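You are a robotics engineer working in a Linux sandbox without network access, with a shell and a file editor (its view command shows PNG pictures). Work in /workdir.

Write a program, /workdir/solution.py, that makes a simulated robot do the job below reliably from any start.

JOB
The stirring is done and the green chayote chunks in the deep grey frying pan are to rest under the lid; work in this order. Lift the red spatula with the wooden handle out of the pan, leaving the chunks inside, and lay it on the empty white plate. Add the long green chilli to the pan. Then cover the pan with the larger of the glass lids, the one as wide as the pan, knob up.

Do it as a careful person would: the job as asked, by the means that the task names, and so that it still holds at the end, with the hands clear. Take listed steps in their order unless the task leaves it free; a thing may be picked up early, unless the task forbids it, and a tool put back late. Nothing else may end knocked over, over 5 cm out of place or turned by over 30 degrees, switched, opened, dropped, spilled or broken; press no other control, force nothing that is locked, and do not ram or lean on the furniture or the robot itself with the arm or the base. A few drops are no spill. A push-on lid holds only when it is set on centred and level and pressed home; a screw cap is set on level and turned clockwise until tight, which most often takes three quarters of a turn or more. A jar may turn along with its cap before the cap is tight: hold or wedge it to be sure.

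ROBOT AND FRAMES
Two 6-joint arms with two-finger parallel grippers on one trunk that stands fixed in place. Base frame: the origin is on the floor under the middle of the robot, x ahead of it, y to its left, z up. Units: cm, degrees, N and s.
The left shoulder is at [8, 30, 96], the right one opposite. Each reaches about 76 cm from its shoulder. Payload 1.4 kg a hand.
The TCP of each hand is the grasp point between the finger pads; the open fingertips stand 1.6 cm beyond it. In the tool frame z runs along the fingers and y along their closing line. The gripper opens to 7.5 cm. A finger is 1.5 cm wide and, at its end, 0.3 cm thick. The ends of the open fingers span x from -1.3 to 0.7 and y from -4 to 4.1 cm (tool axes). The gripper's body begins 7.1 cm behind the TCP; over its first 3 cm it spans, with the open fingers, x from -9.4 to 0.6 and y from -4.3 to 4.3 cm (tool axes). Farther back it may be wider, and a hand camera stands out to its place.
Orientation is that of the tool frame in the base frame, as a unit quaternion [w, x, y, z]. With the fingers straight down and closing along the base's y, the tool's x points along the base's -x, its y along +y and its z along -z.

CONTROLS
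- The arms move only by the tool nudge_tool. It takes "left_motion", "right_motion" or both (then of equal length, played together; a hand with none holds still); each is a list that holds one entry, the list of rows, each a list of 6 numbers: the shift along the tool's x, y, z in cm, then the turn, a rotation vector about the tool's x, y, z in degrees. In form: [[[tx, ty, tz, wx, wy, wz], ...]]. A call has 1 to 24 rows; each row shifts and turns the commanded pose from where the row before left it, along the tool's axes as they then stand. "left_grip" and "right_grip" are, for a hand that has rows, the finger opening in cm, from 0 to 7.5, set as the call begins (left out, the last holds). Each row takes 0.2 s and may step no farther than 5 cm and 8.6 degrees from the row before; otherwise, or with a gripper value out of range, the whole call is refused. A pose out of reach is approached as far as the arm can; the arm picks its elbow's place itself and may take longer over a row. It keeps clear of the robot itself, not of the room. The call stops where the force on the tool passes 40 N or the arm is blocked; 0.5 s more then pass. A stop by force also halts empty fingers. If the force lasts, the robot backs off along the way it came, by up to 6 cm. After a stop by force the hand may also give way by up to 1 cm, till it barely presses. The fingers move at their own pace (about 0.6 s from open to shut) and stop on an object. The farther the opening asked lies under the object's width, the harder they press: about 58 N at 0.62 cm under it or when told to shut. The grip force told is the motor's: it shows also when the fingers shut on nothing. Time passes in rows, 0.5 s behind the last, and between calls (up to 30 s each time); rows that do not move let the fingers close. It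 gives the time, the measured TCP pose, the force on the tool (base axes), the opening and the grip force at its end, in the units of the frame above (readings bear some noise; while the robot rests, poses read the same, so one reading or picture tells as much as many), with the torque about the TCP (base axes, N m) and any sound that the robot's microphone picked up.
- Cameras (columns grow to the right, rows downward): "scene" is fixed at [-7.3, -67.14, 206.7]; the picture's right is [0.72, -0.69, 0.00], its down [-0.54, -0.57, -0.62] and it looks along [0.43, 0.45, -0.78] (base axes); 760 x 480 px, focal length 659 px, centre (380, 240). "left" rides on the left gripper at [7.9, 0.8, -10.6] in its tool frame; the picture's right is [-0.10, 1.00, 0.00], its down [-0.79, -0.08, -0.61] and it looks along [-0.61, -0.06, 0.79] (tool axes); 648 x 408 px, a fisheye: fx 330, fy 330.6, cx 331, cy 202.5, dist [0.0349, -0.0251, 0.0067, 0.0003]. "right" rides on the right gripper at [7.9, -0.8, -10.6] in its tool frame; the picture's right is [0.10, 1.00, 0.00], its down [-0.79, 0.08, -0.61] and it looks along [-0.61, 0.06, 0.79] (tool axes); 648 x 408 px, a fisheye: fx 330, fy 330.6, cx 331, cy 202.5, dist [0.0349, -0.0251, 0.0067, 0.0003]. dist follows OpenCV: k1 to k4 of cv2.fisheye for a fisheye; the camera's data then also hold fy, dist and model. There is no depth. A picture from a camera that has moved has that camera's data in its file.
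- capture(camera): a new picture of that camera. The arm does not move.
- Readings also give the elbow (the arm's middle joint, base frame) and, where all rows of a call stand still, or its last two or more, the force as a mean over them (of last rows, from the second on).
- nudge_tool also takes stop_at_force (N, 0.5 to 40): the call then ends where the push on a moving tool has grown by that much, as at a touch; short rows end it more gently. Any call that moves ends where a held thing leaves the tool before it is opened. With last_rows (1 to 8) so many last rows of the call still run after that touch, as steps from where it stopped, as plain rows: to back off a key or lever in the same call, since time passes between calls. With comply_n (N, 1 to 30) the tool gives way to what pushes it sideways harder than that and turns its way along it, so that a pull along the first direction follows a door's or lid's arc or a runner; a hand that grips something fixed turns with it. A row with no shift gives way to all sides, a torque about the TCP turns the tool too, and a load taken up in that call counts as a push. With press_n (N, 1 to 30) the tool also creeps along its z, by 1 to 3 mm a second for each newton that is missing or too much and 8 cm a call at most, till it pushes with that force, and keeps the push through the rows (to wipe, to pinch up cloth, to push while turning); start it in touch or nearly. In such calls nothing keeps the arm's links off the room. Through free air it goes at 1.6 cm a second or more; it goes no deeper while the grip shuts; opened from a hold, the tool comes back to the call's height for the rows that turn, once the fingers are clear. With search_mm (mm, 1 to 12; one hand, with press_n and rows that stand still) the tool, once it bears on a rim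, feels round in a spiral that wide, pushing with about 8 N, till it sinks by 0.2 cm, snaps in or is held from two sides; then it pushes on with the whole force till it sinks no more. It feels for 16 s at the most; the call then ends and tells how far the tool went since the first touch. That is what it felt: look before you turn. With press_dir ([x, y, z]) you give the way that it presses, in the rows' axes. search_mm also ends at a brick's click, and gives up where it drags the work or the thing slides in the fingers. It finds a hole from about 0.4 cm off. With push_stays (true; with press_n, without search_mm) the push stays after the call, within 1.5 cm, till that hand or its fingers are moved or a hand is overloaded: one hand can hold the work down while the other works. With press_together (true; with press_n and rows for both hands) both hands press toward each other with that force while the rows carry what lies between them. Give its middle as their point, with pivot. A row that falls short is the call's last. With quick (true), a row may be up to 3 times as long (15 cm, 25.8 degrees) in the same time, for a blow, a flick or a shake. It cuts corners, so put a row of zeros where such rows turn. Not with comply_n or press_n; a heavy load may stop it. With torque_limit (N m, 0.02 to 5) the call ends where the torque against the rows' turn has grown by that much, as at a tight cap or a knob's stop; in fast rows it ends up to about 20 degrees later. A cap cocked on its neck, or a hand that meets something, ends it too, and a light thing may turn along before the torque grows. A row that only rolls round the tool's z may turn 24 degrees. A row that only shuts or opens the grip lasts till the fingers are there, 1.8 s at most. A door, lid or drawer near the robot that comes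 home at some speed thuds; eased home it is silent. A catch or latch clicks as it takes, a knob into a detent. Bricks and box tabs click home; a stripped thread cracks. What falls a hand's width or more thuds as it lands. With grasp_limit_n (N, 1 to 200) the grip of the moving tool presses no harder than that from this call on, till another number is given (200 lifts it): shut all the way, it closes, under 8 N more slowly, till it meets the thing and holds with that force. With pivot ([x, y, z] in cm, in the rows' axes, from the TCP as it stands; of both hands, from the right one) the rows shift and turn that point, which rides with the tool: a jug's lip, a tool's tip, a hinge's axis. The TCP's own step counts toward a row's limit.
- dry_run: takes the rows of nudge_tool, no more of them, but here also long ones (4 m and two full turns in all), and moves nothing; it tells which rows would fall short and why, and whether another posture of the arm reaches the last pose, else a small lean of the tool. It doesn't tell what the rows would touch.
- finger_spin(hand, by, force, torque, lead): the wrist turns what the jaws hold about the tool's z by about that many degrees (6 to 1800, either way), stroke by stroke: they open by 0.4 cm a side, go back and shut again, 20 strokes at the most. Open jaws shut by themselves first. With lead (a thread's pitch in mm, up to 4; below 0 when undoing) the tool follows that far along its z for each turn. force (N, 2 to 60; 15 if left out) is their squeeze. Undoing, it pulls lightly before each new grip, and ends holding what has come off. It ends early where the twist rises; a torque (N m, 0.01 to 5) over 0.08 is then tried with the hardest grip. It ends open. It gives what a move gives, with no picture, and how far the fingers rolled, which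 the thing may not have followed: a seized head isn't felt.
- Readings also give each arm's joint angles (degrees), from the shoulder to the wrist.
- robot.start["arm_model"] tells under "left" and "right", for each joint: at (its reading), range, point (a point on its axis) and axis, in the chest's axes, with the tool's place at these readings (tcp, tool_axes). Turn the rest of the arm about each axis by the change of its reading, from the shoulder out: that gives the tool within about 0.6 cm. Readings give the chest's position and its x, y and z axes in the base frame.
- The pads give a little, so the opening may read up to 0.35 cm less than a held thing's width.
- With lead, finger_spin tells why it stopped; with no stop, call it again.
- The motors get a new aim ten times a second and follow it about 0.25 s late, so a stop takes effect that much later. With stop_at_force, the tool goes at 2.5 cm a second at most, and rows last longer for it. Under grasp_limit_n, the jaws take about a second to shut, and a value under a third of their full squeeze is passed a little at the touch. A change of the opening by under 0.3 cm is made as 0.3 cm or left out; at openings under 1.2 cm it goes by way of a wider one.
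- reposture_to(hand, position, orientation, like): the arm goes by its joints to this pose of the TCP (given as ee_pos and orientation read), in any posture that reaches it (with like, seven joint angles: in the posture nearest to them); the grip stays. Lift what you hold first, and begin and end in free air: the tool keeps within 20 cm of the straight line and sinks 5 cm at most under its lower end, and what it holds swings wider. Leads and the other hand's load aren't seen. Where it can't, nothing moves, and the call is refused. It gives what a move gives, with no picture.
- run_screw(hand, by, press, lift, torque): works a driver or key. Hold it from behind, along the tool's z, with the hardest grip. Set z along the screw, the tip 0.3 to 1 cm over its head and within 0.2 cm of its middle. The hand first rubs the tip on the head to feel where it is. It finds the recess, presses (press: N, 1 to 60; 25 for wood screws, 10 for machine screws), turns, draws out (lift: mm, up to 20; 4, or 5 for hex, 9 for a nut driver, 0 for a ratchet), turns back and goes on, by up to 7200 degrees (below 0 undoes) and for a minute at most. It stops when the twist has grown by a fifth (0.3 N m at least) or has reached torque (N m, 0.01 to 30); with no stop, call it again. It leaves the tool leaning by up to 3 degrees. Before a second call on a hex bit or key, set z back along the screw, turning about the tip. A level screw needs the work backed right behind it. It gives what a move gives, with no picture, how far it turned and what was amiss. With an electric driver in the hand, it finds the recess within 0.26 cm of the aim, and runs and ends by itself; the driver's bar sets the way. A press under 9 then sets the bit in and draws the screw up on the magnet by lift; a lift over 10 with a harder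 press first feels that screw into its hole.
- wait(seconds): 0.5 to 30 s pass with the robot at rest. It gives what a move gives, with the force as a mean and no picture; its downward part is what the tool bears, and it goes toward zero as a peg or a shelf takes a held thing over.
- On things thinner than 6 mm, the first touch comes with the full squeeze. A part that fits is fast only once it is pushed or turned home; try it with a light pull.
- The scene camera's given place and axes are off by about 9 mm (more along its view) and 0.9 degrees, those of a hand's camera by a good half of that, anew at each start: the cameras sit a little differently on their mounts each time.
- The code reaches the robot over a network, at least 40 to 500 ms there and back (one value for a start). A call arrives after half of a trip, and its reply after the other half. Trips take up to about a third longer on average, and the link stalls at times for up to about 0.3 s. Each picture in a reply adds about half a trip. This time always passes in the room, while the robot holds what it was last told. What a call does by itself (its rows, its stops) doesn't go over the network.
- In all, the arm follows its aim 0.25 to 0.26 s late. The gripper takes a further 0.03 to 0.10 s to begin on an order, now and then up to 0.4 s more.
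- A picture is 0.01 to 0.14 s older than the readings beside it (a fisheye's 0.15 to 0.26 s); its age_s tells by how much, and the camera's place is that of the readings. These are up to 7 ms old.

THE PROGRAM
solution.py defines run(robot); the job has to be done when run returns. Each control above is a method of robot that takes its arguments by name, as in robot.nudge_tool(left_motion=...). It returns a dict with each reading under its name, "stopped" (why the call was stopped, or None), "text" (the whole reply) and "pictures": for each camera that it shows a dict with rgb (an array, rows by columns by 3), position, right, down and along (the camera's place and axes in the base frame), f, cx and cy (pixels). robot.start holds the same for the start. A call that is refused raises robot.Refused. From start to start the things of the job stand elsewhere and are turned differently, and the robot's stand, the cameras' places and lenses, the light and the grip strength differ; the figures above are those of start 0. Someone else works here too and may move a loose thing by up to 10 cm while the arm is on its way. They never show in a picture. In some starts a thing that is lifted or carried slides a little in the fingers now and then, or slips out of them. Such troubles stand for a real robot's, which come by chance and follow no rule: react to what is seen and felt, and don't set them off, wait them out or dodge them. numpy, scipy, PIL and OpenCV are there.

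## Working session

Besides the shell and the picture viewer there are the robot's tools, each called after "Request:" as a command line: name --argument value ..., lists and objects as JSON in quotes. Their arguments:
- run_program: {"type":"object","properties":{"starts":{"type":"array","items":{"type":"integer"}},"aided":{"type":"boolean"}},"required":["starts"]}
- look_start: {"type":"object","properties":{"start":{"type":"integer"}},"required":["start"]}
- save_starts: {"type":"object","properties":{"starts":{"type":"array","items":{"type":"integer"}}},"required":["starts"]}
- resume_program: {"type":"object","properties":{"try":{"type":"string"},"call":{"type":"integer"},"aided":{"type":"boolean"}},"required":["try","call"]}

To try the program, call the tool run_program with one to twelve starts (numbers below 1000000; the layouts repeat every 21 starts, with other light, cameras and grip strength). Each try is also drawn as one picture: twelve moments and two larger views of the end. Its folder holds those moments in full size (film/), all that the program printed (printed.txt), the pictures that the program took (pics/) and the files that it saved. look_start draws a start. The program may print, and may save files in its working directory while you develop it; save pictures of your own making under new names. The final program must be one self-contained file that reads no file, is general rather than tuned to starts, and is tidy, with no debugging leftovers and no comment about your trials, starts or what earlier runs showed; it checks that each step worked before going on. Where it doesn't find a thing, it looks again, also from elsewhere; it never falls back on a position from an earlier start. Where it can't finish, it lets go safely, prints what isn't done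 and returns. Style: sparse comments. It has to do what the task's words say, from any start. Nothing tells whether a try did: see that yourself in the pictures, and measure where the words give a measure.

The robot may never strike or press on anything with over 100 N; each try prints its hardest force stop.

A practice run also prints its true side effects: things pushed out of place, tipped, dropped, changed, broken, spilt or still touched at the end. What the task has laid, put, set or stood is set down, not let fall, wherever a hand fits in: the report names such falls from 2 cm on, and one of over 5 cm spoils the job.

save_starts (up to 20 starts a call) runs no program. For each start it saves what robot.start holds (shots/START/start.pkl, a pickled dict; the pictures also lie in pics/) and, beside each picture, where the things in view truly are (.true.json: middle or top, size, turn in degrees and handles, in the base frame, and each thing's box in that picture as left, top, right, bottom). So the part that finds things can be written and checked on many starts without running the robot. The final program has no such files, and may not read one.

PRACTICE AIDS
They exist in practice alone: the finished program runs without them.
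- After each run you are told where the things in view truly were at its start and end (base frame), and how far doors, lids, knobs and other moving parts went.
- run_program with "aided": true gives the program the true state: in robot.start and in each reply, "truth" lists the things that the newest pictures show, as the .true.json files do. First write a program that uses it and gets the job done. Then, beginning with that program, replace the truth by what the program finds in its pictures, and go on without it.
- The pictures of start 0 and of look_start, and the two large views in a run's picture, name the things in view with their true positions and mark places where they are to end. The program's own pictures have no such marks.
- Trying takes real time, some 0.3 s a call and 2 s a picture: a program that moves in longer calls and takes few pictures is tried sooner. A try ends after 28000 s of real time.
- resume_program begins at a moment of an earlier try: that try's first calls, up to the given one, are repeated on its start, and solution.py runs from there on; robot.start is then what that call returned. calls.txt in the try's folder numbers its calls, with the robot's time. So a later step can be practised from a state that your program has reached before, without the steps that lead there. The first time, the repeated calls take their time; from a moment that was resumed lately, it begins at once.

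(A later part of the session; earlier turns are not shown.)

View /workdir/dev/m0.png

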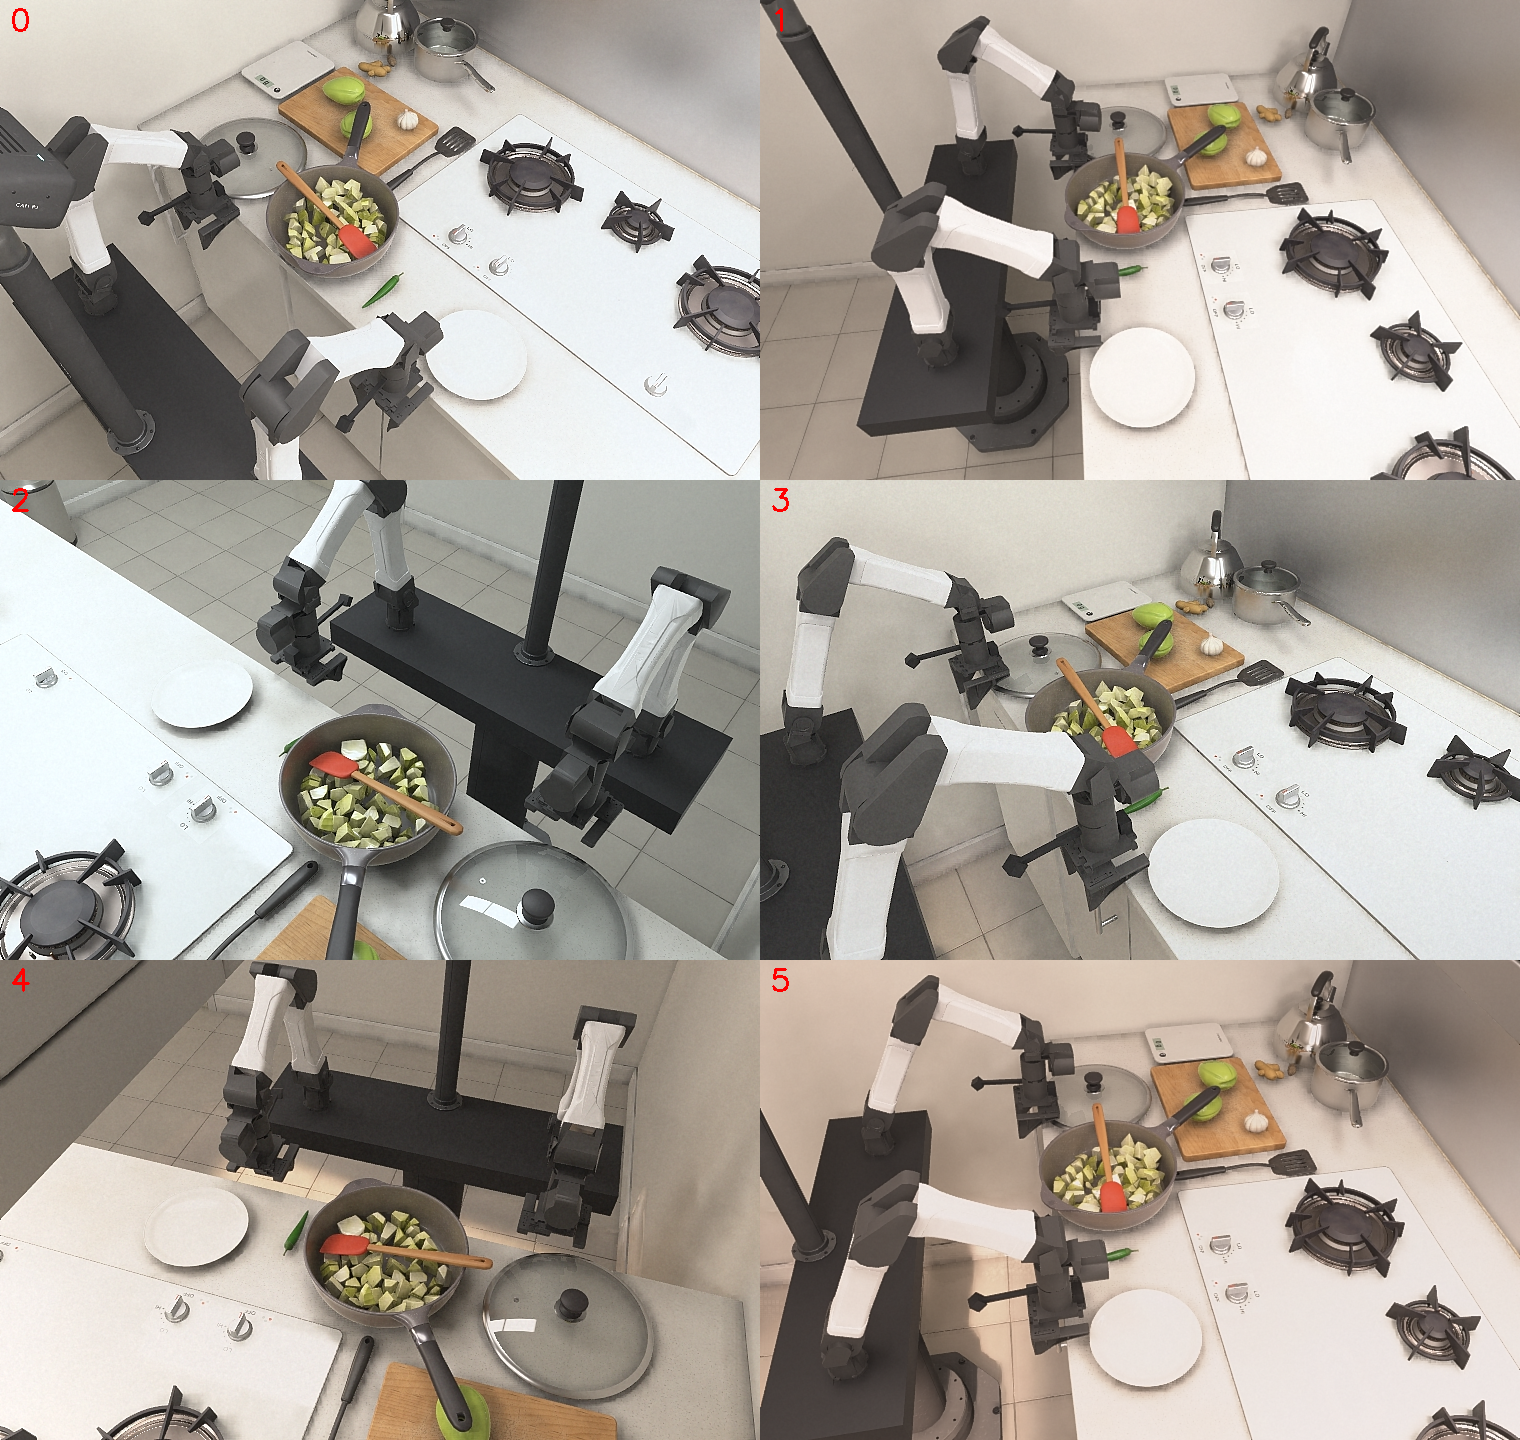

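View /workdir/dev/m12.png

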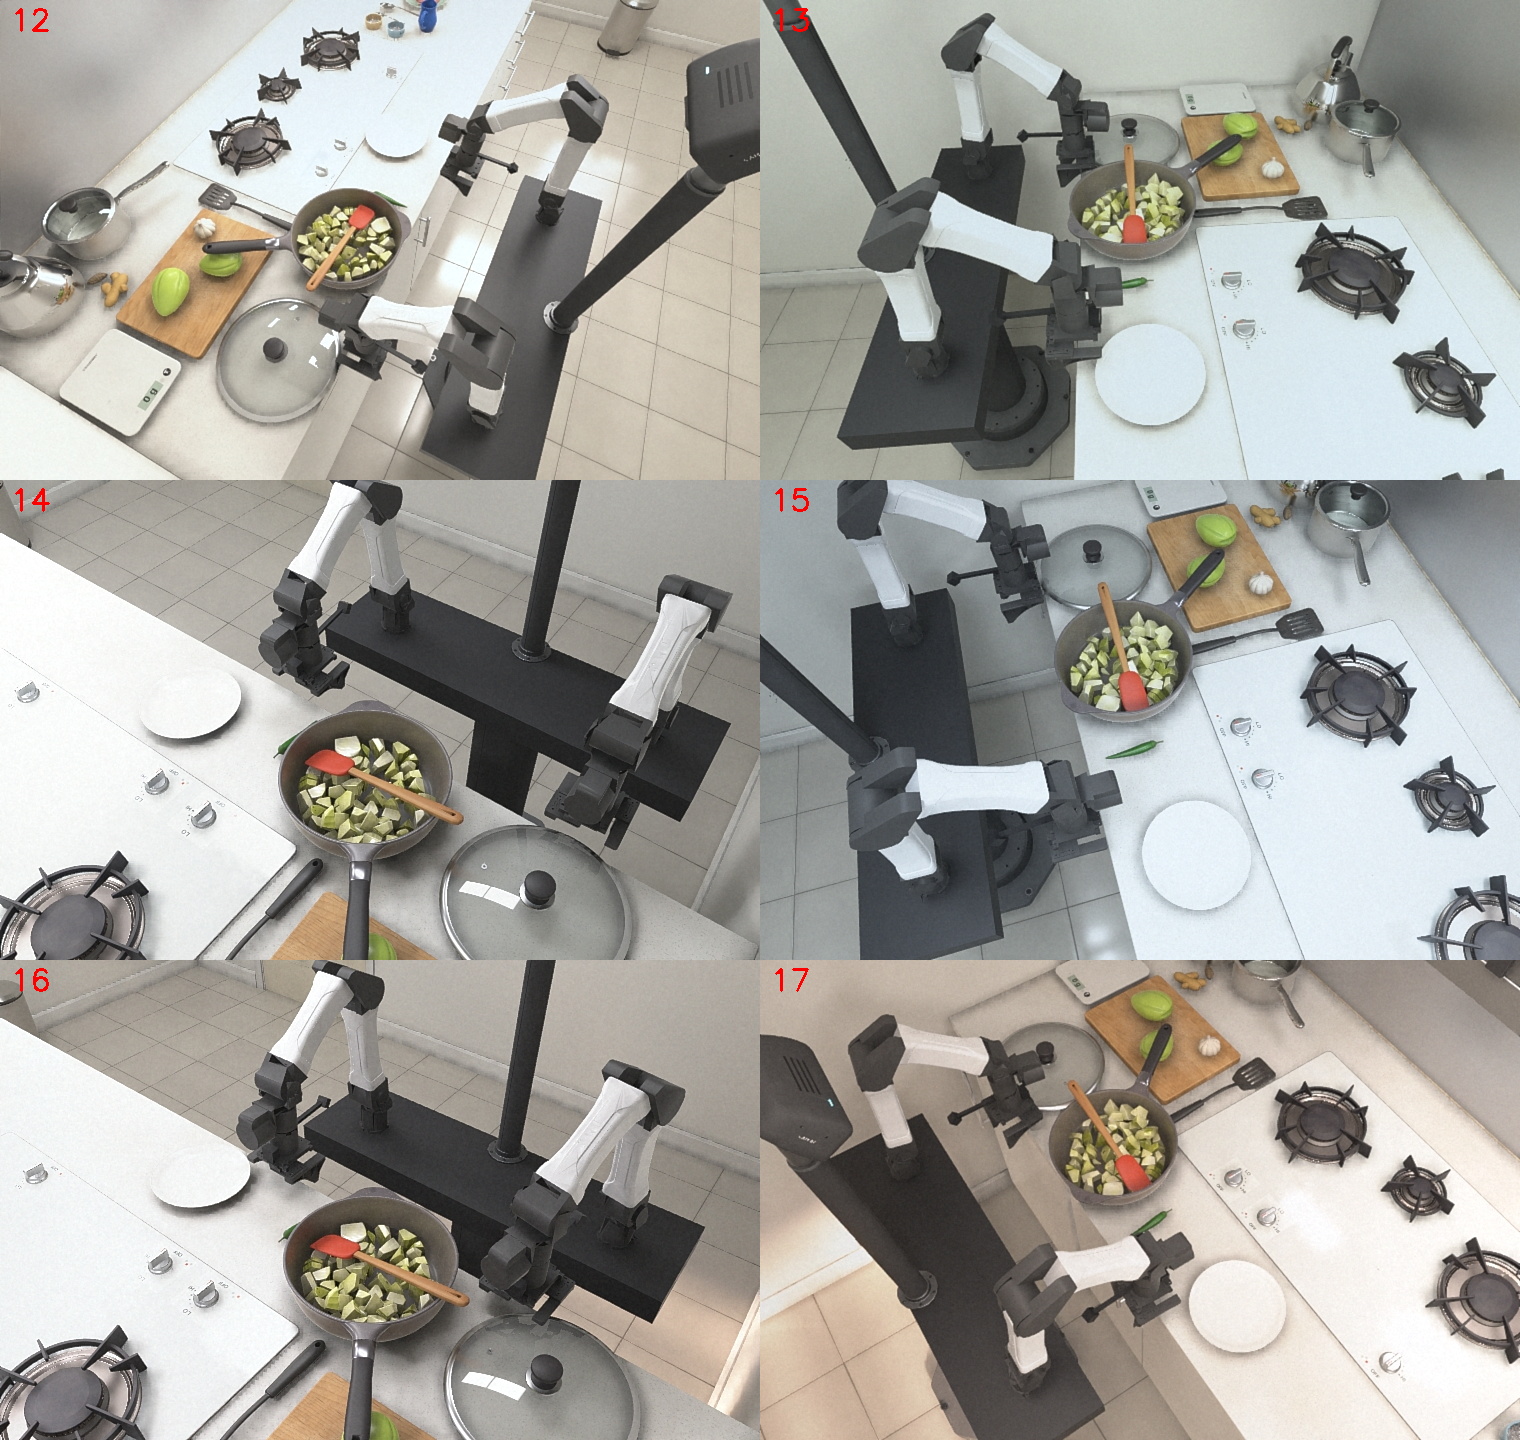

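```bash
cd /workdir; python3 -c "
import pickle,numpy as np,cv2
g=lambda i:pickle.load(open(f'shots/{i}/start.pkl','rb'))['pictures']['scene']['rgb'][:,:,::-1].copy()
a=cv2.resize(g(2)[160:480,130:660],None,fx=2.6,fy=2.6,interpolation=cv2.INTER_CUBIC)
cv2.imwrite('dev/z.png',a)
"
```

```text
(no output)
```

View /workdir/dev/z.png

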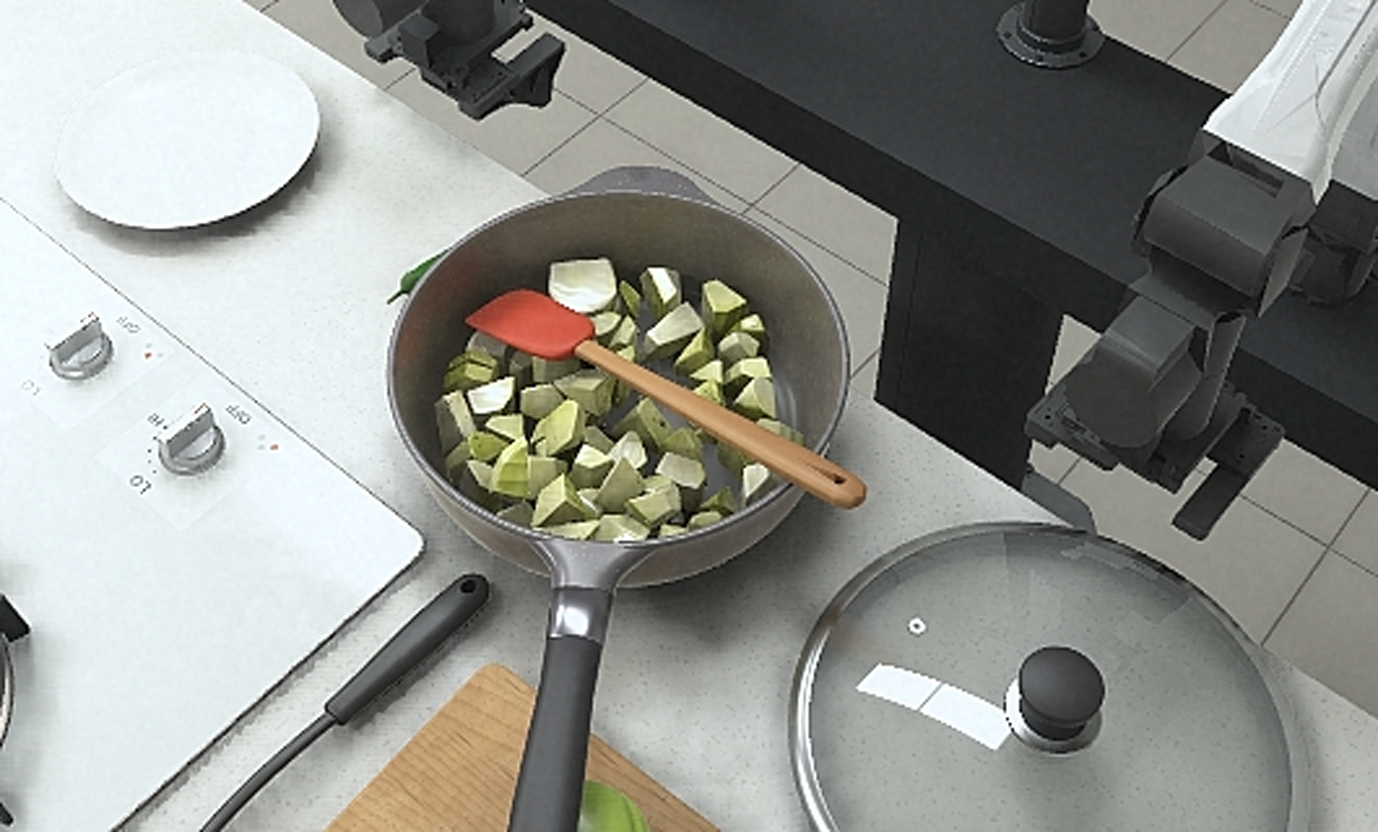

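```bash
cd /workdir; cat > dev/kin.py <<'EOF'
import numpy as np, pickle
from scipy.spatial.transform import Rotation as Rot
UP=np.array([0,0,1.])
def unit(v): return np.asarray(v,float)/np.linalg.norm(v)
def turn(axis,deg): return Rot.from_rotvec(unit(axis)*np.radians(deg)).as_matrix()
def attitude(yaw,lean=0,roll=0):
    return turn(UP,yaw)@turn([1,0,0],roll)@turn([0,1,0],-lean)@np.diag([-1.,1,-1])
def ik(side,p,R):
    s=1 if side=='left' else -1
    W=np.asarray(p)-16.65*R[:,2]-4.38*R[:,0]
    b=np.array([6,30*s,96.]); d=W-b
    phi=np.arctan2(d[1],d[0]); e=np.array([np.cos(phi),np.sin(phi),0]); n=np.cross(UP,e)
    z=R[:,2]; l=unit(z-n*(z@n))
    J=W-7.39*l-b-2*e
    r,h=J@e,J[2]; D=np.hypot(r,h); a,c=26.4,25.22
    ce=np.clip((D*D-a*a-c*c)/(2*a*c),-1,1); el=np.arccos(ce)
    q2=np.arctan2(r,h)-np.arctan2(c*np.sin(el),a+c*np.cos(el))
    q3=np.degrees(el)+13.75
    q4=np.degrees(np.arctan2(l@e,l[2]))%360-np.degrees(q2)-q3
    q5=np.degrees(np.arcsin(z@n))
    x0=np.cross(n,l)
    q6=np.degrees(np.arctan2(np.cross(x0,R[:,0])@z,x0@R[:,0]))
    return np.array([-s*np.degrees(phi),np.degrees(q2),q3,q4,90+s*q5,-s*q6]),51.62-D
def fk(model,q,chest=(0,0,96)):
    R=np.eye(3);t=np.zeros(3)
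    for a,p,at,v in zip(model['axis'],model['point'],model['at'],q):
        if not any(a): continue
        Q=turn(a,v-at); p=np.array(p)
        t=t+R@(p-Q@p); R=R@Q
    return R@np.array(model['tcp'])+t+chest, R@np.array(model['tool_axes']).T
if __name__=='__main__':
    s=pickle.load(open('shots/0/start.pkl','rb'))
    for side in('left','right'):
        for q in ([20,30,0,80,20,120,40],[-30,50,0,60,-10,50,-80]):
            p,R=fk(s['arm_model'][side],q); print(side,q,ik(side,p,R)[0].round(1))
    print('spatula, right arm')
    for px,py in [(48,2),(53,-3),(53,2),(53,7),(58,-3),(58,2),(58,7)]:
      for dy in (-1,3):
        p=np.array([px,py+dy,97+(dy-3.3)*.194+.3])
        out=[]
        for yaw,roll in ((90,0),(90,15),(90,30),(75,0),(75,15),(60,0)):
            for lean in range(0,80,2):
                q,m=ik('right',p+[0,0,5],attitude(yaw,lean,roll))
                if m>1: out.append((yaw,roll,lean));break
        print((px,py),dy,out)
    print('lid left')
    for px,py in [(48,2),(53,-3),(53,2),(53,7),(58,-3),(58,2),(58,7)]:
        yaw=np.degrees(np.arctan2(py-30,px-6))
        for lean in range(0,90,2):
            q,m=ik('left',[px,py,106.5],attitude(yaw,lean))
            if m>1: print((px,py),lean,q.round());break
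EOF
python3 dev/kin.py
```

```text
left [20, 30, 0, 80, 20, 120, 40] [ 20.  30.  80.  20. 120.  40.]
left [-30, 50, 0, 60, -10, 50, -80] [-30.   50.   59.9 -10.   50.  -80. ]
right [20, 30, 0, 80, 20, 120, 40] [ 20.  30.  80.  20. 120.  40.]
right [-30, 50, 0, 60, -10, 50, -80] [-30.  50.  60. -10.  50. -80.]
spatula, right arm
(48, 2) -1 [(90, 0, 44), (90, 15, 60), (90, 30, 68), (75, 0, 36), (75, 15, 46), (60, 0, 34)]
(48, 2) 3 [(90, 0, 50), (90, 15, 62), (90, 30, 68), (75, 0, 42), (75, 15, 50), (60, 0, 38)]
(53, -3) -1 [(90, 0, 58), (90, 15, 72), (90, 30, 78), (75, 0, 44), (75, 15, 56), (60, 0, 38)]
(53, -3) 3 [(90, 0, 62), (90, 15, 72), (90, 30, 78), (75, 0, 48), (75, 15, 58), (60, 0, 42)]
(53, 2) -1 [(90, 0, 60), (90, 15, 72), (90, 30, 76), (75, 0, 48), (75, 15, 58), (60, 0, 42)]
(53, 2) 3 [(90, 0, 64), (90, 15, 74), (90, 30, 78), (75, 0, 54), (75, 15, 60), (60, 0, 48)]
(53, 7) -1 [(90, 0, 64), (90, 15, 72), (90, 30, 76), (75, 0, 54), (75, 15, 60), (60, 0, 48)]
(53, 7) 3 [(90, 0, 70), (90, 15, 76), (75, 0, 58), (75, 15, 64), (60, 0, 54)]
(58, -3) -1 [(90, 0, 76), (75, 0, 58), (75, 15, 66), (60, 0, 48)]
(58, -3) 3 [(90, 0, 76), (75, 0, 62), (75, 15, 68), (60, 0, 52)]
(58, 2) -1 [(90, 0, 76), (75, 0, 60), (75, 15, 68), (60, 0, 52)]
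(58, 2) 3 [(90, 0, 78), (75, 0, 66), (75, 15, 72), (60, 0, 58)]
(58, 7) -1 [(90, 0, 78), (75, 0, 66), (75, 15, 72), (60, 0, 58)]
(58, 7) 3 [(75, 0, 70), (75, 15, 76), (60, 0, 64)]
lid left
(48, 2) 36 [34. 35. 43. 66. 90.  0.]
(53, -3) 48 [35. 41. 40. 51. 90.  0.]
(53, 2) 44 [31. 37. 44. 55. 90.  0.]
(53, 7) 38 [26. 39. 37. 66. 90.  0.]
(58, -3) 56 [32. 44. 39. 40. 90. -0.]
(58, 2) 52 [28. 40. 43. 44. 90.  0.]
(58, 7) 48 [24. 39. 44. 50. 90. -0.]
```

```bash
cd /workdir; cat > dev/reach.py <<'EOF'
from kin import *
for px,py in [(48,2),(53,-3),(53,2),(53,7),(58,-3),(58,2),(58,7)]:
  for dy in (-1,3):
    p=np.array([px,py+dy,97+(dy-3.3)*.194+.3])
    out=[]
    for yaw,lean in ((90,20),(90,35),(90,45),(75,35),(75,45),(60,35),(60,45)):
        for roll in range(0,-90,-2):
            q,m=ik('right',p+[0,0,3],attitude(yaw,lean,roll))
            if m>1: out.append((yaw,lean,roll));break
    print((px,py),dy,out)
EOF
cd dev; python3 reach.py
```

```text
(48, 2) -1 [(90, 20, -16), (90, 35, -4), (90, 45, 0), (75, 35, 0), (75, 45, 0), (60, 35, 0), (60, 45, 0)]
(48, 2) 3 [(90, 20, -24), (90, 35, -12), (90, 45, -2), (75, 35, -6), (75, 45, 0), (60, 35, -2), (60, 45, 0)]
(53, -3) -1 [(90, 20, -20), (90, 35, -12), (90, 45, -6), (75, 35, -6), (75, 45, 0), (60, 35, 0), (60, 45, 0)]
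(53, -3) 3 [(90, 20, -26), (90, 35, -16), (90, 45, -10), (75, 35, -12), (75, 45, 0), (60, 35, -10), (60, 45, 0)]
(53, 2) -1 [(90, 20, -26), (90, 35, -16), (90, 45, -10), (75, 35, -12), (75, 45, 0), (60, 35, -10), (60, 45, 0)]
(53, 2) 3 [(90, 20, -32), (90, 35, -22), (90, 45, -16), (75, 35, -20), (75, 45, -8), (60, 35, -22), (60, 45, 0)]
(53, 7) -1 [(90, 20, -34), (90, 35, -22), (90, 45, -16), (75, 35, -22), (75, 45, -8), (60, 35, -24), (60, 45, 0)]
(53, 7) 3 [(90, 20, -42), (90, 35, -30), (90, 45, -22), (75, 35, -32), (75, 45, -18), (60, 35, -42), (60, 45, -16)]
(58, -3) -1 [(90, 20, -30), (90, 35, -22), (90, 45, -18), (75, 35, -20), (75, 45, -10), (60, 35, -18), (60, 45, -2)]
(58, -3) 3 [(90, 20, -34), (90, 35, -28), (90, 45, -22), (75, 35, -26), (75, 45, -16), (60, 35, -26), (60, 45, -10)]
(58, 2) -1 [(90, 20, -36), (90, 35, -28), (90, 45, -22), (75, 35, -26), (75, 45, -16), (60, 35, -28), (60, 45, -10)]
(58, 2) 3 [(90, 20, -42), (90, 35, -34), (90, 45, -28), (75, 35, -34), (75, 45, -24), (60, 35, -40), (60, 45, -22)]
(58, 7) -1 [(90, 20, -44), (90, 35, -34), (90, 45, -28), (75, 35, -34), (75, 45, -24), (60, 35, -42), (60, 45, -22)]
(58, 7) 3 [(90, 20, -52), (90, 35, -42), (90, 45, -36), (75, 35, -46), (75, 45, -34), (60, 35, -58), (60, 45, -38)]
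```

```bash
cd /workdir; cat > dev/base.py <<'EOF'
import numpy as np, pickle
from scipy.spatial.transform import Rotation as Rot
UP=np.array([0,0,1.])
def unit(v): return np.asarray(v,float)/np.linalg.norm(v)
def turn(axis,deg): return Rot.from_rotvec(unit(axis)*np.radians(deg)).as_matrix()
def attitude(yaw,lean=0,roll=0):
    return turn(UP,yaw)@turn([1,0,0],roll)@turn([0,1,0],-lean)@np.diag([-1.,1,-1])
def pose(r,side):
    w,x,y,z=r[side+'_orientation']
    return np.array(r[side+'_ee_pos'],float),Rot.from_quat([x,y,z,w]).as_matrix()
LOG=[]
class Arm:
    def __init__(s,robot,side):
        s.robot,s.side=robot,side; s.p,s.R=pose(robot.start,side); s.r=robot.start
    def go(s,p,R=None,grip=None,step=3,hold=0,**kw):
        p=np.array(p,float); R=s.R if R is None else R
        w=Rot.from_matrix(s.R.T@R).as_rotvec(); d=p-s.p
        n=int(max(1,np.ceil(np.linalg.norm(d)/step),np.ceil(np.degrees(np.linalg.norm(w))/8)))
        rows=[]
        for i in range(n):
            Ri=s.R@Rot.from_rotvec(w*i/n).as_matrix()
            rows.append([float(v) for v in (*(Ri.T@d/n),*np.degrees(w/n))])
        rows+=[[0.]*6]*hold
        for k in range(0,len(rows),24):
            a={s.side+'_motion':[rows[k:k+24]],**kw}
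            if grip is not None: a[s.side+'_grip']=grip
            r=s.robot.nudge_tool(**a)
            if r['stopped']: break
        s.p,s.R=p,R; s.r=r
        mp,mR=pose(r,s.side)
        print(s.side,'t',r['t'],'cmd',p.round(1),'err',(mp-p).round(2),np.degrees(Rot.from_matrix(mR@R.T).as_rotvec()).round(1),'F',r[s.side+'_contact_force'],'T',r[s.side+'_wrist_torque'],'gap',r[s.side+'_finger_gap'],r[s.side+'_grip_force'],r['stopped'],list(r.get('pictures',{})))
        LOG.append(('go',r))
        return r
def shot(robot,cam,tag=''):
    r=robot.capture(camera=cam); LOG.append((cam+':'+tag,r)); return r
def dump(): pickle.dump(LOG,open('log.pkl','wb'))
EOF
cat dev/base.py > solution.py; cat >> solution.py <<'EOF'
def run(robot):
    LOG.append(('start',robot.start))
    L,R=Arm(robot,'left'),Arm(robot,'right')
    for a in (L,R):
        r=a.go(a.p+[0,0,22])
    print(r['text']); print(r.keys())
    for i in range(3): R.go(R.p)
    r=shot(robot,'scene'); print(r['text'])
    shot(robot,'left');shot(robot,'right')
    L.go([30,32,118],attitude(10,0)); shot(robot,'left')
    L.go([30,18,118],attitude(-25,0)); shot(robot,'left')
    L.go([38,14,110],attitude(-25,5)); shot(robot,'left')
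    L.go([42,37,108],attitude(12,10)); shot(robot,'left')
    L.go([50,39,104],attitude(12,25)); shot(robot,'left')
    L.go([30,32,118],attitude(10,0))
    R.go([30,-32,118],attitude(-5,0)); shot(robot,'right')
    R.go([28,-16,118],attitude(35,0)); shot(robot,'right')
    R.go([37,-8,110],attitude(38,12)); shot(robot,'right')
    R.go([42,-14,104],attitude(0,10)); shot(robot,'right')
    R.go([45,-10,108],attitude(45,35,-10)); shot(robot,'right')
    R.go([52,3,105],attitude(90,35,-25)); shot(robot,'right'); shot(robot,'left'); shot(robot,'scene')
    r=robot.dry_run(right_motion=[[[0,0,20,0,0,0]]]); print(r)
    r=robot.wait(seconds=0.5); print(r['text'])
    dump()
EOF
```

```text
(no output)
```

Request:
run_program --starts '[0]' --aided true

```text
start 0: the program ran to its end; ended at 32 s after 35 calls; force stops 0; side effects: pan was pushed out of place; whole chayote was pushed out of place; pan is still touched; spatula was dragged, not carried; picture: runs/003_start0/film.png
truly, at the start (base frame, cm): red silicone spatula middle [52.9, 10.3, 97.0], turned -90.0 degrees; side plate middle [52.6, -35.6, 91.0], turned 30.0 degrees; chilli middle [50.0, -12.0, 91.1], turned 0.0 degrees; deep frying pan middle [60.7, 12.4, 95.1], turned 35.0 degrees; glass pan lid middle [54.0, 40.0, 93.7], turned -90.0 degrees; chayote chunk middle [48.0, 16.4, 92.1], turned 172.0 degrees; chayote chunk middle [46.9, 14.1, 92.3], turned 171.0 degrees; chayote chunk middle [45.5, 11.8, 91.9], turned 171.0 degrees; chayote chunk middle [42.7, 9.2, 92.0], turned 171.0 degrees; chayote chunk middle [44.1, 9.9, 92.1], turned 172.0 degrees; chayote chunk middle [52.1, 17.9, 92.0], turned 171.0 degrees; chayote chunk middle [50.2, 15.1, 92.4], turned 171.0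 degrees; chayote chunk middle [46.8, 9.7, 91.8], turned 171.0 degrees; chayote chunk middle [42.3, 6.4, 92.0], turned 174.0 degrees; chayote chunk middle [48.8, 11.1, 92.2], turned 171.0 degrees; chayote chunk middle [45.7, 7.8, 92.1], turned 174.0 degrees
truly, at the end (base frame, cm): red silicone spatula middle [58.6, 19.5, 96.7], turned -91.0 degrees; side plate middle [52.6, -35.6, 91.0], turned 30.0 degrees; chilli middle [50.0, -12.0, 91.1], turned 0.0 degrees; deep frying pan middle [66.4, 22.1, 95.1], turned 35.0 degrees; glass pan lid middle [55.4, 43.1, 93.7], turned -90.0 degrees; chayote chunk middle [51.5, 15.2, 91.7], turned -179.0 degrees; chayote chunk middle [62.6, 7.4, 92.3], turned 172.0 degrees; chayote chunk middle [48.1, 16.1, 91.9], turned 175.0 degrees; chayote chunk middle [51.7, 17.5, 92.1], turned 176.0 degrees; chayote chunk middle [63.7, 8.0, 92.3], turned 174.0 degrees; chayote chunk middle [63.5, 10.6, 92.0], turned 173.0 degrees; chayote chunk middle [49.8, 19.8, 92.1], turned 178.0 degrees; chayote chunk middle [52.5, 19.4, 91.8], turned 179.0 degrees; chayote chunk middle [58.2, 18.5, 91.8], turned 170.0 degrees; chayote chunk middle [64.5, 13.2, 91.9], turned 166.0 degrees; chayote chunk middle [67.0, 9.4, 92.6], turned 172.0 degrees
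3, 31.9, 98.5]]}, {'name': 'glass pan lid', 'centre': [55.4, 43.0, 93.7], 'size': [29.0, 29.0, 7.4], 'yaw': -90.0, 'tilt': 0, 'foot_top_z': [90.0, 97.4], 'handles': [[55.4, 43.0, 96.6]]}, {'name': 'chayote chunk', 'centre': [51.5, 15.1, 91.7], 'size': [5.1, 2.4, 2.3], 'yaw': -179.0, 'tilt': 0, 'foot_top_z': [90.5, 92.9]}, {'name': 'chayote chunk', 'centre': [62.6, 7.4, 92.3], 'size': [2.9, 3.2, 3.8], 'yaw': 172.0, 'tilt': 12, 'foot_top_z': [90.0, 94.6]}, {'name': 'chayote chunk', 'centre': [48.1, 16.1, 91.9], 'size': [3.0, 3.9, 3.4], 'yaw': 175.0, 'tilt': 14, 'foot_top_z': [89.8, 93.9]}, {'name': 'chayote chunk', 'centre': [51.7, 17.5, 92.1], 'size': [4.0, 2.7, 3.1], 'yaw': 176.0, 'tilt': 0, 'foot_top_z': [90.5, 93.6]}, {'name': 'chayote chunk', 'centre': [63.7, 8.0, 92.3], 'size': [3.2, 3.1, 3.8], 'yaw': 174.0, 'tilt': 11, 'foot_top_z': [90.0, 94.6]}, {'name': 'chayote chunk', 'centre': [63.5, 10.6, 92.0], 'size': [3.9, 2.9, 3.0], 'yaw': 173.0, 'tilt': 3, 'foot_top_z': [90.4, 93.6]}, {'name': 'chayote chunk', 'centre': [49.8, 19.8, 92.1], 'size': [2.5, 3.0, 3.2], 'yaw': 178.0, 'tilt': 7, 'foot_top_z': [90.3, 93.9]}, {'name': 'chayote chunk', 'centre': [52.5, 19.4, 91.8], 'size': [1.7, 3.1, 2.5], 'yaw': 179.0, 'tilt': 0, 'foot_top_z': [90.5, 93.0]}, {'name': 'chayote chunk', 'centre': [58.2, 18.4, 91.8], 'size': [3.7, 4.5, 2.5], 'yaw': 170.0, 'tilt': 0, 'foot_top_z': [90.5, 93.1]}, {'name': 'chayote chunk', 'centre': [64.5, 13.2, 92.0], 'size': [2.9, 3.0, 2.8], 'yaw': 166.0, 'tilt': 0, 'foot_top_z': [90.5, 93.4]}, {'name': 'chayote chunk', 'centre': [67.0, 9.4, 92.6], 'size': [3.2, 4.1, 4.7], 'yaw': 172.0, 'tilt': 22, 'foot_top_z': [89.5, 95.7]}], 'pictures': {}}
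t: 31.6
left_ee_pos: [30.65, 30.27, 103.14]
left_orientation: [-0.002, 0.003, 1.0, 0.004]
left_contact_force: [0.9, 1.4, -0.7]
left_mean force: [1.0, 0.83, -0.9]
left_wrist_torque: [0.02, 0.01, -0.02]
left_finger_gap: 7.5
left_grip_force: 0.0
left_joint angles: [-0.2, 5.2, 0.0, 87.5, 87.5, 90.5, -0.5]
left_elbow: [10.4, 30.01, 122.32]
right_ee_pos: [49.13, 2.31, 93.04]
right_orientation: [-0.312, 0.709, -0.631, -0.047]
right_contact_force: [-13.1, -17.1, 11.5]
right_mean force: [-12.85, -16.37, 11.02]
right_wrist_torque: [0.84, -0.84, -0.2]
right_finger_gap: 7.42
right_grip_force: 0.0
right_joint angles: [37.0, 34.3, 0.0, 77.3, 33.4, 78.3, -55.9]
right_elbow: [19.49, -19.81, 117.81]
chest position: [-0.06, -0.04, 96.02]
chest axes: [[1.0, 0.0, 0.0005], [0.0, 1.0, 0.0005], [-0.0005, -0.0005, 1.0]]
```

```bash
cd /workdir; ls runs runs/003_start0 runs/003_start0/pics | head -70 | tr '\n' ' '; cut -c1-260 runs/003_start0/printed.txt | grep -v "^left_\|^right_\|^chest"; head -5 runs/003_start0/calls.txt | cut -c1-200
```

```text
runs: 003_start0  runs/003_start0: calls.txt film film.png log.pkl pics printed.txt solution.py  runs/003_start0/pics: 000_left.json 000_left.png 000_right.json 000_right.png 000_scene.json 000_scene.png 007_scene.json 007_scene.png 008_left.json 008_left.png 009_right.json 009_right.png 011_left.json 011_left.png 013_left.json 013_left.png 015_left.json 015_left.png 018_left.json 018_left.png 020_left.json 020_left.png 024_right.json 024_right.png 026_right.json 026_right.png 028_right.json 028_right.png 031_right.json 031_right.png 033_right.json 033_right.png 036_right.json 036_right.png 037_left.json 037_left.png 038_scene.json 038_scene.png left t 1.8 cmd [ 30.6  30.  110.5] err [ 0.04  0.17 -7.12] [-0.  -0.1  0.1] F [-2.2, -0.3, -2.0] T [0.0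, -0.01, 0.04] gap 7.5 0.1 None []
right t 3.7 cmd [ 30.6 -29.9 110.4] err [-0.12  0.01 -7.08] [ 0.1 -0.2 -0.1] F [-4.0, 0.5, -4.2] T [0.0, -0.05, -0.01] gap 7.5 0.1 None []
t: 3.7
right hand out of reach, approached as far as the arm can: row 6 (row 6: joint 4 at its end (1 is at the shoulder); short by 1.5 cm and 0.0 degrees)
right joints allow a turn about the tool's z of: [120.0, -120.0]
dict_keys(['stopped', 'text', 't', 'left_ee_pos', 'left_orientation', 'left_contact_force', 'left_wrist_torque', 'left_finger_gap', 'left_grip_force', 'left_joint angles', 'left_elbow', 'right_ee_pos', 'right_orientation', 'right_contact_force', 'right_wrist_t
right t 4.5 cmd [ 30.6 -29.9 110.4] err [-0.13  0.04 -7.06] [ 0.1 -0.2 -0. ] F [-3.4, 0.1, -3.2] T [0.02, -0.05, 0.02] gap 7.5 0.1 None []
right t 5.4 cmd [ 30.6 -29.9 110.4] err [-0.13  0.04 -7.06] [ 0.1 -0.2 -0. ] F [-2.3, 0.0, -2.7] T [0.01, -0.08, 0.01] gap 7.5 0.2 None []
right t 6.2 cmd [ 30.6 -29.9 110.4] err [-0.13  0.04 -7.06] [ 0.1 -0.2 -0. ] F [-2.7, 0.5, -2.4] T [-0.03, -0.03, 0.03] gap 7.5 0.2 None []
taken
left t 7.8 cmd [ 30.  32. 118.] err [  0.64  -1.78 -14.57] [  0.5  -0.3 -10.3] F [-2.9, -1.1, -2.2] T [-0.03, -0.03, 0.03] gap 7.5 0.0 None []
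left t 9.7 cmd [ 30.  18. 118.] err [ -2.13  -1.68 -14.7 ] [ 0.1 -0.5 -9.8] F [-3.5, 2.0, -4.4] T [0.0, -0.03, 0.03] gap 7.5 0.0 None []
left t 11.3 cmd [ 38.  14. 110.] err [ -3.18  -2.48 -14.26] [ 0.9 -0.1 -9.9] F [-6.0, 5.0, -0.5] T [-0.07, -0.1, 0.06] gap 7.5 0.0 None []
left t 13.9 cmd [ 42.  37. 108.] err [  1.11  -4.03 -14.37] [  0.4  -0.4 -10.5] F [-7.5, -1.1, -2.4] T [0.07, -0.05, -0.06] gap 7.5 0.0 None []
left t 15.6 cmd [ 50.  39. 104.] err [ -4.38  -5.68 -10.78] [-0.1  9.2 -8. ] F [-15.7, -3.1, 21.8] T [0.8, -0.15, 0.49] gap 7.47 0.1 None []
left t 18.3 cmd [ 30.  32. 118.] err [  0.64  -1.72 -14.9 ] [  0.4   0.4 -10.3] F [3.5, 1.3, -0.2] T [-0.02, -0.03, -0.07] gap 7.5 0.0 None []
right t 19.1 cmd [ 30. -32. 118.] err [  0.55   2.17 -14.59] [ 0.4 -0.5  5.5] F [-1.5, -0.2, -2.4] T [0.02, -0.05, 0.01] gap 7.5 0.0 None []
right t 21.3 cmd [ 28. -16. 118.] err [ -0.77   1.83 -14.6 ] [ 0.7 -0.7  5. ] F [-3.6, -3.8, -3.1] T [-0.01, 0.04, 0.01] gap 7.5 0.1 None []
right t 23.2 cmd [ 37.  -8. 110.] err [ -1.61   2.72 -14.13] [ 0.1 -0.4  4.8] F [0.9, -0.4, 0.2] T [-0.07, 0.05, -0.04] gap 7.5 0.0 None []
right t 25.2 cmd [ 42. -14. 104.] err [ -2.21   5.66 -10.83] [ 5.9 -1.3  9.9] F [-12.0, -1.8, 10.8] T [0.64, -0.92, 0.53] gap 7.5 0.0 None []
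right t 27.6 cmd [ 45. -10. 108.] err [ -1.24   3.5  -14.4 ] [-0.3  0.1  4.5] F [4.2, 1.7, 0.8] T [-0.06, 0.06, -0.11] gap 7.5 0.0 None []
right t 29.6 cmd [ 52.   3. 105.] err [ -2.9   -0.72 -11.96] [-4.7  2.5 -1.6] F [-12.0, -16.3, 12.4] T [0.51, -0.1, -0.09] gap 7.48 0.0 None []
{'stopped': None, 'text': 'right hand would fall short: row 1 (row 1: the arm is stretched; short by 3.5 cm and 0.0 degrees; no clear posture reaches the last pose from here; it does with the tool turned by [26.0, -15.0, -2.0] degrees about the base axes)', 'r
t: 31.6
1 1.8 s nudge_tool
2 3.7 s nudge_tool
3 4.5 s nudge_tool
4 5.4 s nudge_tool
5 6.2 s nudge_tool
```

```bash
cd /workdir; cat > dev/base.py <<'EOF'
import numpy as np, pickle
from scipy.spatial.transform import Rotation as Rot
UP=np.array([0,0,1.])
SIGN={'left':1,'right':-1}
LO=np.array([-148,-88,13.75,-88,2,-118]);HI=np.array([173,118,175,88,178,118])
def unit(v): return np.asarray(v,float)/np.linalg.norm(v)
def turn(axis,deg): return Rot.from_rotvec(unit(axis)*np.radians(deg)).as_matrix()
def attitude(yaw,lean=0,roll=0):
    return turn(UP,yaw)@turn([1,0,0],roll)@turn([0,1,0],-lean)@np.diag([-1.,1,-1])
def pose(r,side):
    w,x,y,z=r[side+'_orientation']
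    return np.array(r[side+'_ee_pos'],float),Rot.from_quat([x,y,z,w]).as_matrix()
def ik(side,p,R):
    s=SIGN[side]
    W=np.asarray(p)-16.65*R[:,2]-4.38*R[:,0]
    b=np.array([6,30*s,96.]); d=W-b
    phi=np.arctan2(d[1],d[0]); e=np.array([np.cos(phi),np.sin(phi),0]); n=np.cross(UP,e)
    z=R[:,2]; l=unit(z-n*(z@n))
    J=W-7.39*l-b-2*e
    r,h=J@e,J[2]; D=np.hypot(r,h); a,c=26.4,25.22
    ce=np.clip((D*D-a*a-c*c)/(2*a*c),-1,1); el=np.arccos(ce)
    q2=np.arctan2(r,h)-np.arctan2(c*np.sin(el),a+c*np.cos(el))
    q3=np.degrees(el)+13.75
    q4=np.degrees(np.arctan2(l@e,l[2]))%360-np.degrees(q2)-q3
    q5=np.degrees(np.arcsin(z@n))
    x0=np.cross(n,l)
    q6=np.degrees(np.arctan2(np.cross(x0,R[:,0])@z,x0@R[:,0]))
    return np.array([-s*np.degrees(phi),np.degrees(q2),q3,q4,90+s*q5,-s*q6])
def fk(side,q):
    s=SIGN[side]; phi=np.radians(-s*q[0]); e=np.array([np.cos(phi),np.sin(phi),0]); n=np.cross(UP,e)
    dirn=lambda a:e*np.sin(np.radians(a))+UP*np.cos(np.radians(a))
    l=dirn(q[1]+q[2]+q[3])
    W=np.array([6,30*s,96.])+2*e+26.4*dirn(q[1])+25.22*dirn(q[1]+q[2]-13.75)+7.39*l
    a=np.radians(s*(q[4]-90)); z=l*np.cos(a)+n*np.sin(a)
    x=turn(z,-s*q[5])@np.cross(n,l)
    return W+16.65*z+4.38*x,np.c_[x,np.cross(z,x),z]
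def margin(q): return min((q-LO-[0,0,12,0,0,0]).min(),(HI-q).min())
HAND=np.array([[0,4,1.6],[0,-4,1.6],[7.9,0,-10.6],[10,0,-9],[-9.4,4.3,-7.1],[-9.4,-4.3,-7.1],[.6,4.3,-7.1],[.6,-4.3,-7.1]])
def view_pose(side,T,d,floor=104,q0=None):
    best=None; T=np.array(T,float); C=np.array([7.9,.8*SIGN[side],-10.6]); v=unit([0,0,6]-C)
    b=unit(np.cross(v,[0,1,0])); A=np.c_[v,b,np.cross(v,b)]
    az0=np.degrees(np.arctan2(T[1]-30*SIGN[side],T[0]-6))
    for tilt in range(0,60,5):
        for az in range(-60,61,20):
            w=turn(UP,az0+az)@turn([0,1,0],-tilt)@-UP
            h=turn(UP,az0+az)@[0,1,0]
            for spin in range(0,360,10):
                b=turn(w,spin)@h; R=np.c_[w,b,np.cross(w,b)]@A.T; p=T-d*w-R@C
                q=ik(side,p,R)
                if margin(q)<4 or (p+HAND@R.T)[:,2].min()<floor: continue
                c=tilt+.03*np.abs(q-q0).sum()
                if best is None or c<best[0]: best=(c,q,tilt,az)
    return best
LOG=[]
class Arm:
    def __init__(s,robot,side):
        s.robot,s.side=robot,side; s.p,s.R=pose(robot.start,side); s.r=robot.start
    def follow(s,path,grip=None,hold=0,**kw):
        rows=[];p,R=s.p,s.R
        for p1,R1 in path:
            rows.append([float(v) for v in (*(R.T@(p1-p)),*Rot.from_matrix(R.T@R1).as_rotvec(degrees=True))]); p,R=p1,R1
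        rows+=[[0.]*6]*hold
        for k in range(0,len(rows),24):
            a={s.side+'_motion':[rows[k:k+24]],**kw}
            if grip is not None: a[s.side+'_grip']=grip
            r=s.robot.nudge_tool(**a)
            if r['stopped']: break
        s.r=r; p0=s.p
        s.p,s.R=pose(r,s.side)
        print(s.side[0],r['t'],'to',p.round(1),'err',(s.p-p).round(2),Rot.from_matrix(s.R@R.T).as_rotvec(degrees=True).round(1),'F',r[s.side+'_contact_force'],'T',r[s.side+'_wrist_torque'],'gap',r[s.side+'_finger_gap'],r[s.side+'_grip_force'],r['stopped'] or '',[l for l in r['text'].split('\n') if 'reach' in l or 'sound' in l] or '')
        LOG.append(('go',r))
        return r
    def go(s,p,R=None,step=3,**kw):
        p=np.array(p,float); R=s.R if R is None else R
        w=Rot.from_matrix(s.R.T@R).as_rotvec(); d=p-s.p
        n=int(max(1,np.ceil(np.linalg.norm(d)/step),np.ceil(np.degrees(np.linalg.norm(w))/8)))
        path=[(s.p+d*i/n,s.R@Rot.from_rotvec(w*i/n).as_matrix()) for i in range(1,n+1)]
        m=min(margin(ik(s.side,*a)) for a in path)
        if m<0: print('MARGIN',m,ik(s.side,p,R).round())
        return s.follow(path,**kw)
    def joints(s,q,**kw):
        q0=ik(s.side,s.p,s.R); n=1
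        while True:
            P=[fk(s.side,q0+(q-q0)*i/n) for i in range(n+1)]
            if all(np.linalg.norm(a[0]-b[0])<4 and Rot.from_matrix(a[1].T@b[1]).magnitude()<np.radians(8) for a,b in zip(P,P[1:])): break
            n+=1
        print('  lowest',min((p+HAND@R.T)[:,2].min() for p,R in P).round(1),q.round())
        return s.follow(P[1:],**kw)
    def look(s,T,d,tag='',**kw):
        b=view_pose(s.side,T,d,q0=ik(s.side,s.p,s.R),**kw)
        print('view',tag,b[2:]); s.joints(b[1],hold=2); return shot(s.robot,s.side,tag)
def shot(robot,cam,tag=''):
    r=robot.capture(camera=cam); LOG.append((cam+':'+tag,r)); return r
def dump(): pickle.dump(LOG,open('log.pkl','wb'))
def truth(r): return {t['name'].split()[-1]:t for t in r['truth']}
EOF
cat dev/base.py > solution.py; cat >> solution.py <<'EOF'
def run(robot):
    LOG.append(('start',robot.start))
    T=truth(robot.start)
    lid=np.array(T['lid']['centre']); pan=lid+[-1,-33,3]; plate=np.array(T['plate']['centre']); ch=np.array(T['chilli']['centre'])
    L,R=Arm(robot,'left'),Arm(robot,'right')
    for a in (L,R):
        a.go([min(a.p[0],32),a.p[1],101])
        a.joints(np.array([0,-5,75,80,90,0]))
    shot(robot,'scene')
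    L.look(lid,42,'lid'); L.look(lid,32,'lid'); L.look(pan,42,'pan');L.look(pan,32,'pan'); shot(robot,'scene')
    L.joints(np.array([0,-5,75,80,90,0]),hold=2);shot(robot,'left')
    R.look(plate,42,'plate'); R.look(ch,30,'chilli'); R.look(pan,42,'pan'); R.look(pan,32,'pan'); shot(robot,'scene')
    R.joints(ik('right',pan+[-3,-3,10],attitude(90,35,-28)),hold=2);shot(robot,'right')
    for d in ([.2,0,0],[0,.2,0],[0,0,.2]):
        for sg in (1,1,1,-1,-1,-1,-1): R.go(R.p+sg*np.array(d))
    R.joints(np.array([0,-5,75,80,90,0]),hold=2);shot(robot,'right')
    dump()
EOF
cd dev; python3 -c "
from base import *
for side,T in (('left',[54,40,93]),('left',[53,7,97]),('right',[53,7,97]),('right',[58,7,97]),('right',[52,-35,91]),('right',[50,-12,91])):
  for d in (42,32):
    b=view_pose(side,T,d,q0=np.array([0,-5,75,80,90,0])); print(side,T,d,b[1].round(),b[2:],fk(side,b[1])[0].round(), np.abs(ik(side,*fk(side,b[1]))-b[1]).max())
print(fk('left',[0,-5,75,80,90,0]))
"
```

```text
left [54, 40, 93] 42 [   9.    1.   71.   77.  120. -113.] (20, 0) [ 43.  36. 120.] 1.4210854715202004e-14
left [54, 40, 93] 32 [   3.   23.   56.   82.  113. -106.] (10, -20) [ 50.  38. 112.] 7.105427357601002e-15
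left [53, 7, 97] 42 [  2.  -3.  75.  73.  53. 112.] (30, 0) [ 40.  16. 121.] 2.842170943040401e-14
left [53, 7, 97] 32 [  7.  23.  53.  81.  58. 104.] (20, 0) [ 47.  12. 114.] 7.105427357601002e-15
right [53, 7, 97] 42 [  46.   15.   49.   75.  107. -111.] (30, 20) [ 43.  -5. 122.] 1.7763568394002505e-13
right [53, 7, 97] 32 [ 21.  34.  41.  76.  58. 107.] (25, 0) [ 47.  -0. 114.] 2.842170943040401e-14
right [58, 7, 97] 42 [  53.   26.   39.   76.  122. -108.] (30, 0) [ 44.  -0. 121.] 1.4210854715202004e-14
right [58, 7, 97] 32 [  50.   40.   34.   72.  120. -109.] (25, 0) [ 49.   3. 114.] 7.105427357601002e-15
right [52, -35, 91] 42 [  15.    3.   68.   83.  118. -113.] (15, 0) [ 43. -32. 119.] 9.947598300641403e-14
right [52, -35, 91] 32 [  13.   23.   61.   83.  118. -114.] (5, -60) [ 50. -31. 110.] 2.842170943040401e-14
right [50, -12, 91] 42 [  42.    6.   65.   83.  118. -114.] (15, 0) [ 41. -14. 119.] 1.1368683772161603e-13
right [50, -12, 91] 32 [  2.  19.  70.  77.  59. 113.] (10, 20) [ 47. -17. 109.] 2.842170943040401e-14
(array([ 34.89556075,  30.        , 113.3017706 ]), array([[-0.8660254,  0.       ,  0.5      ],
       [ 0.       ,  1.       ,  0.       ],
       [-0.5      ,  0.       , -0.8660254]]))
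```

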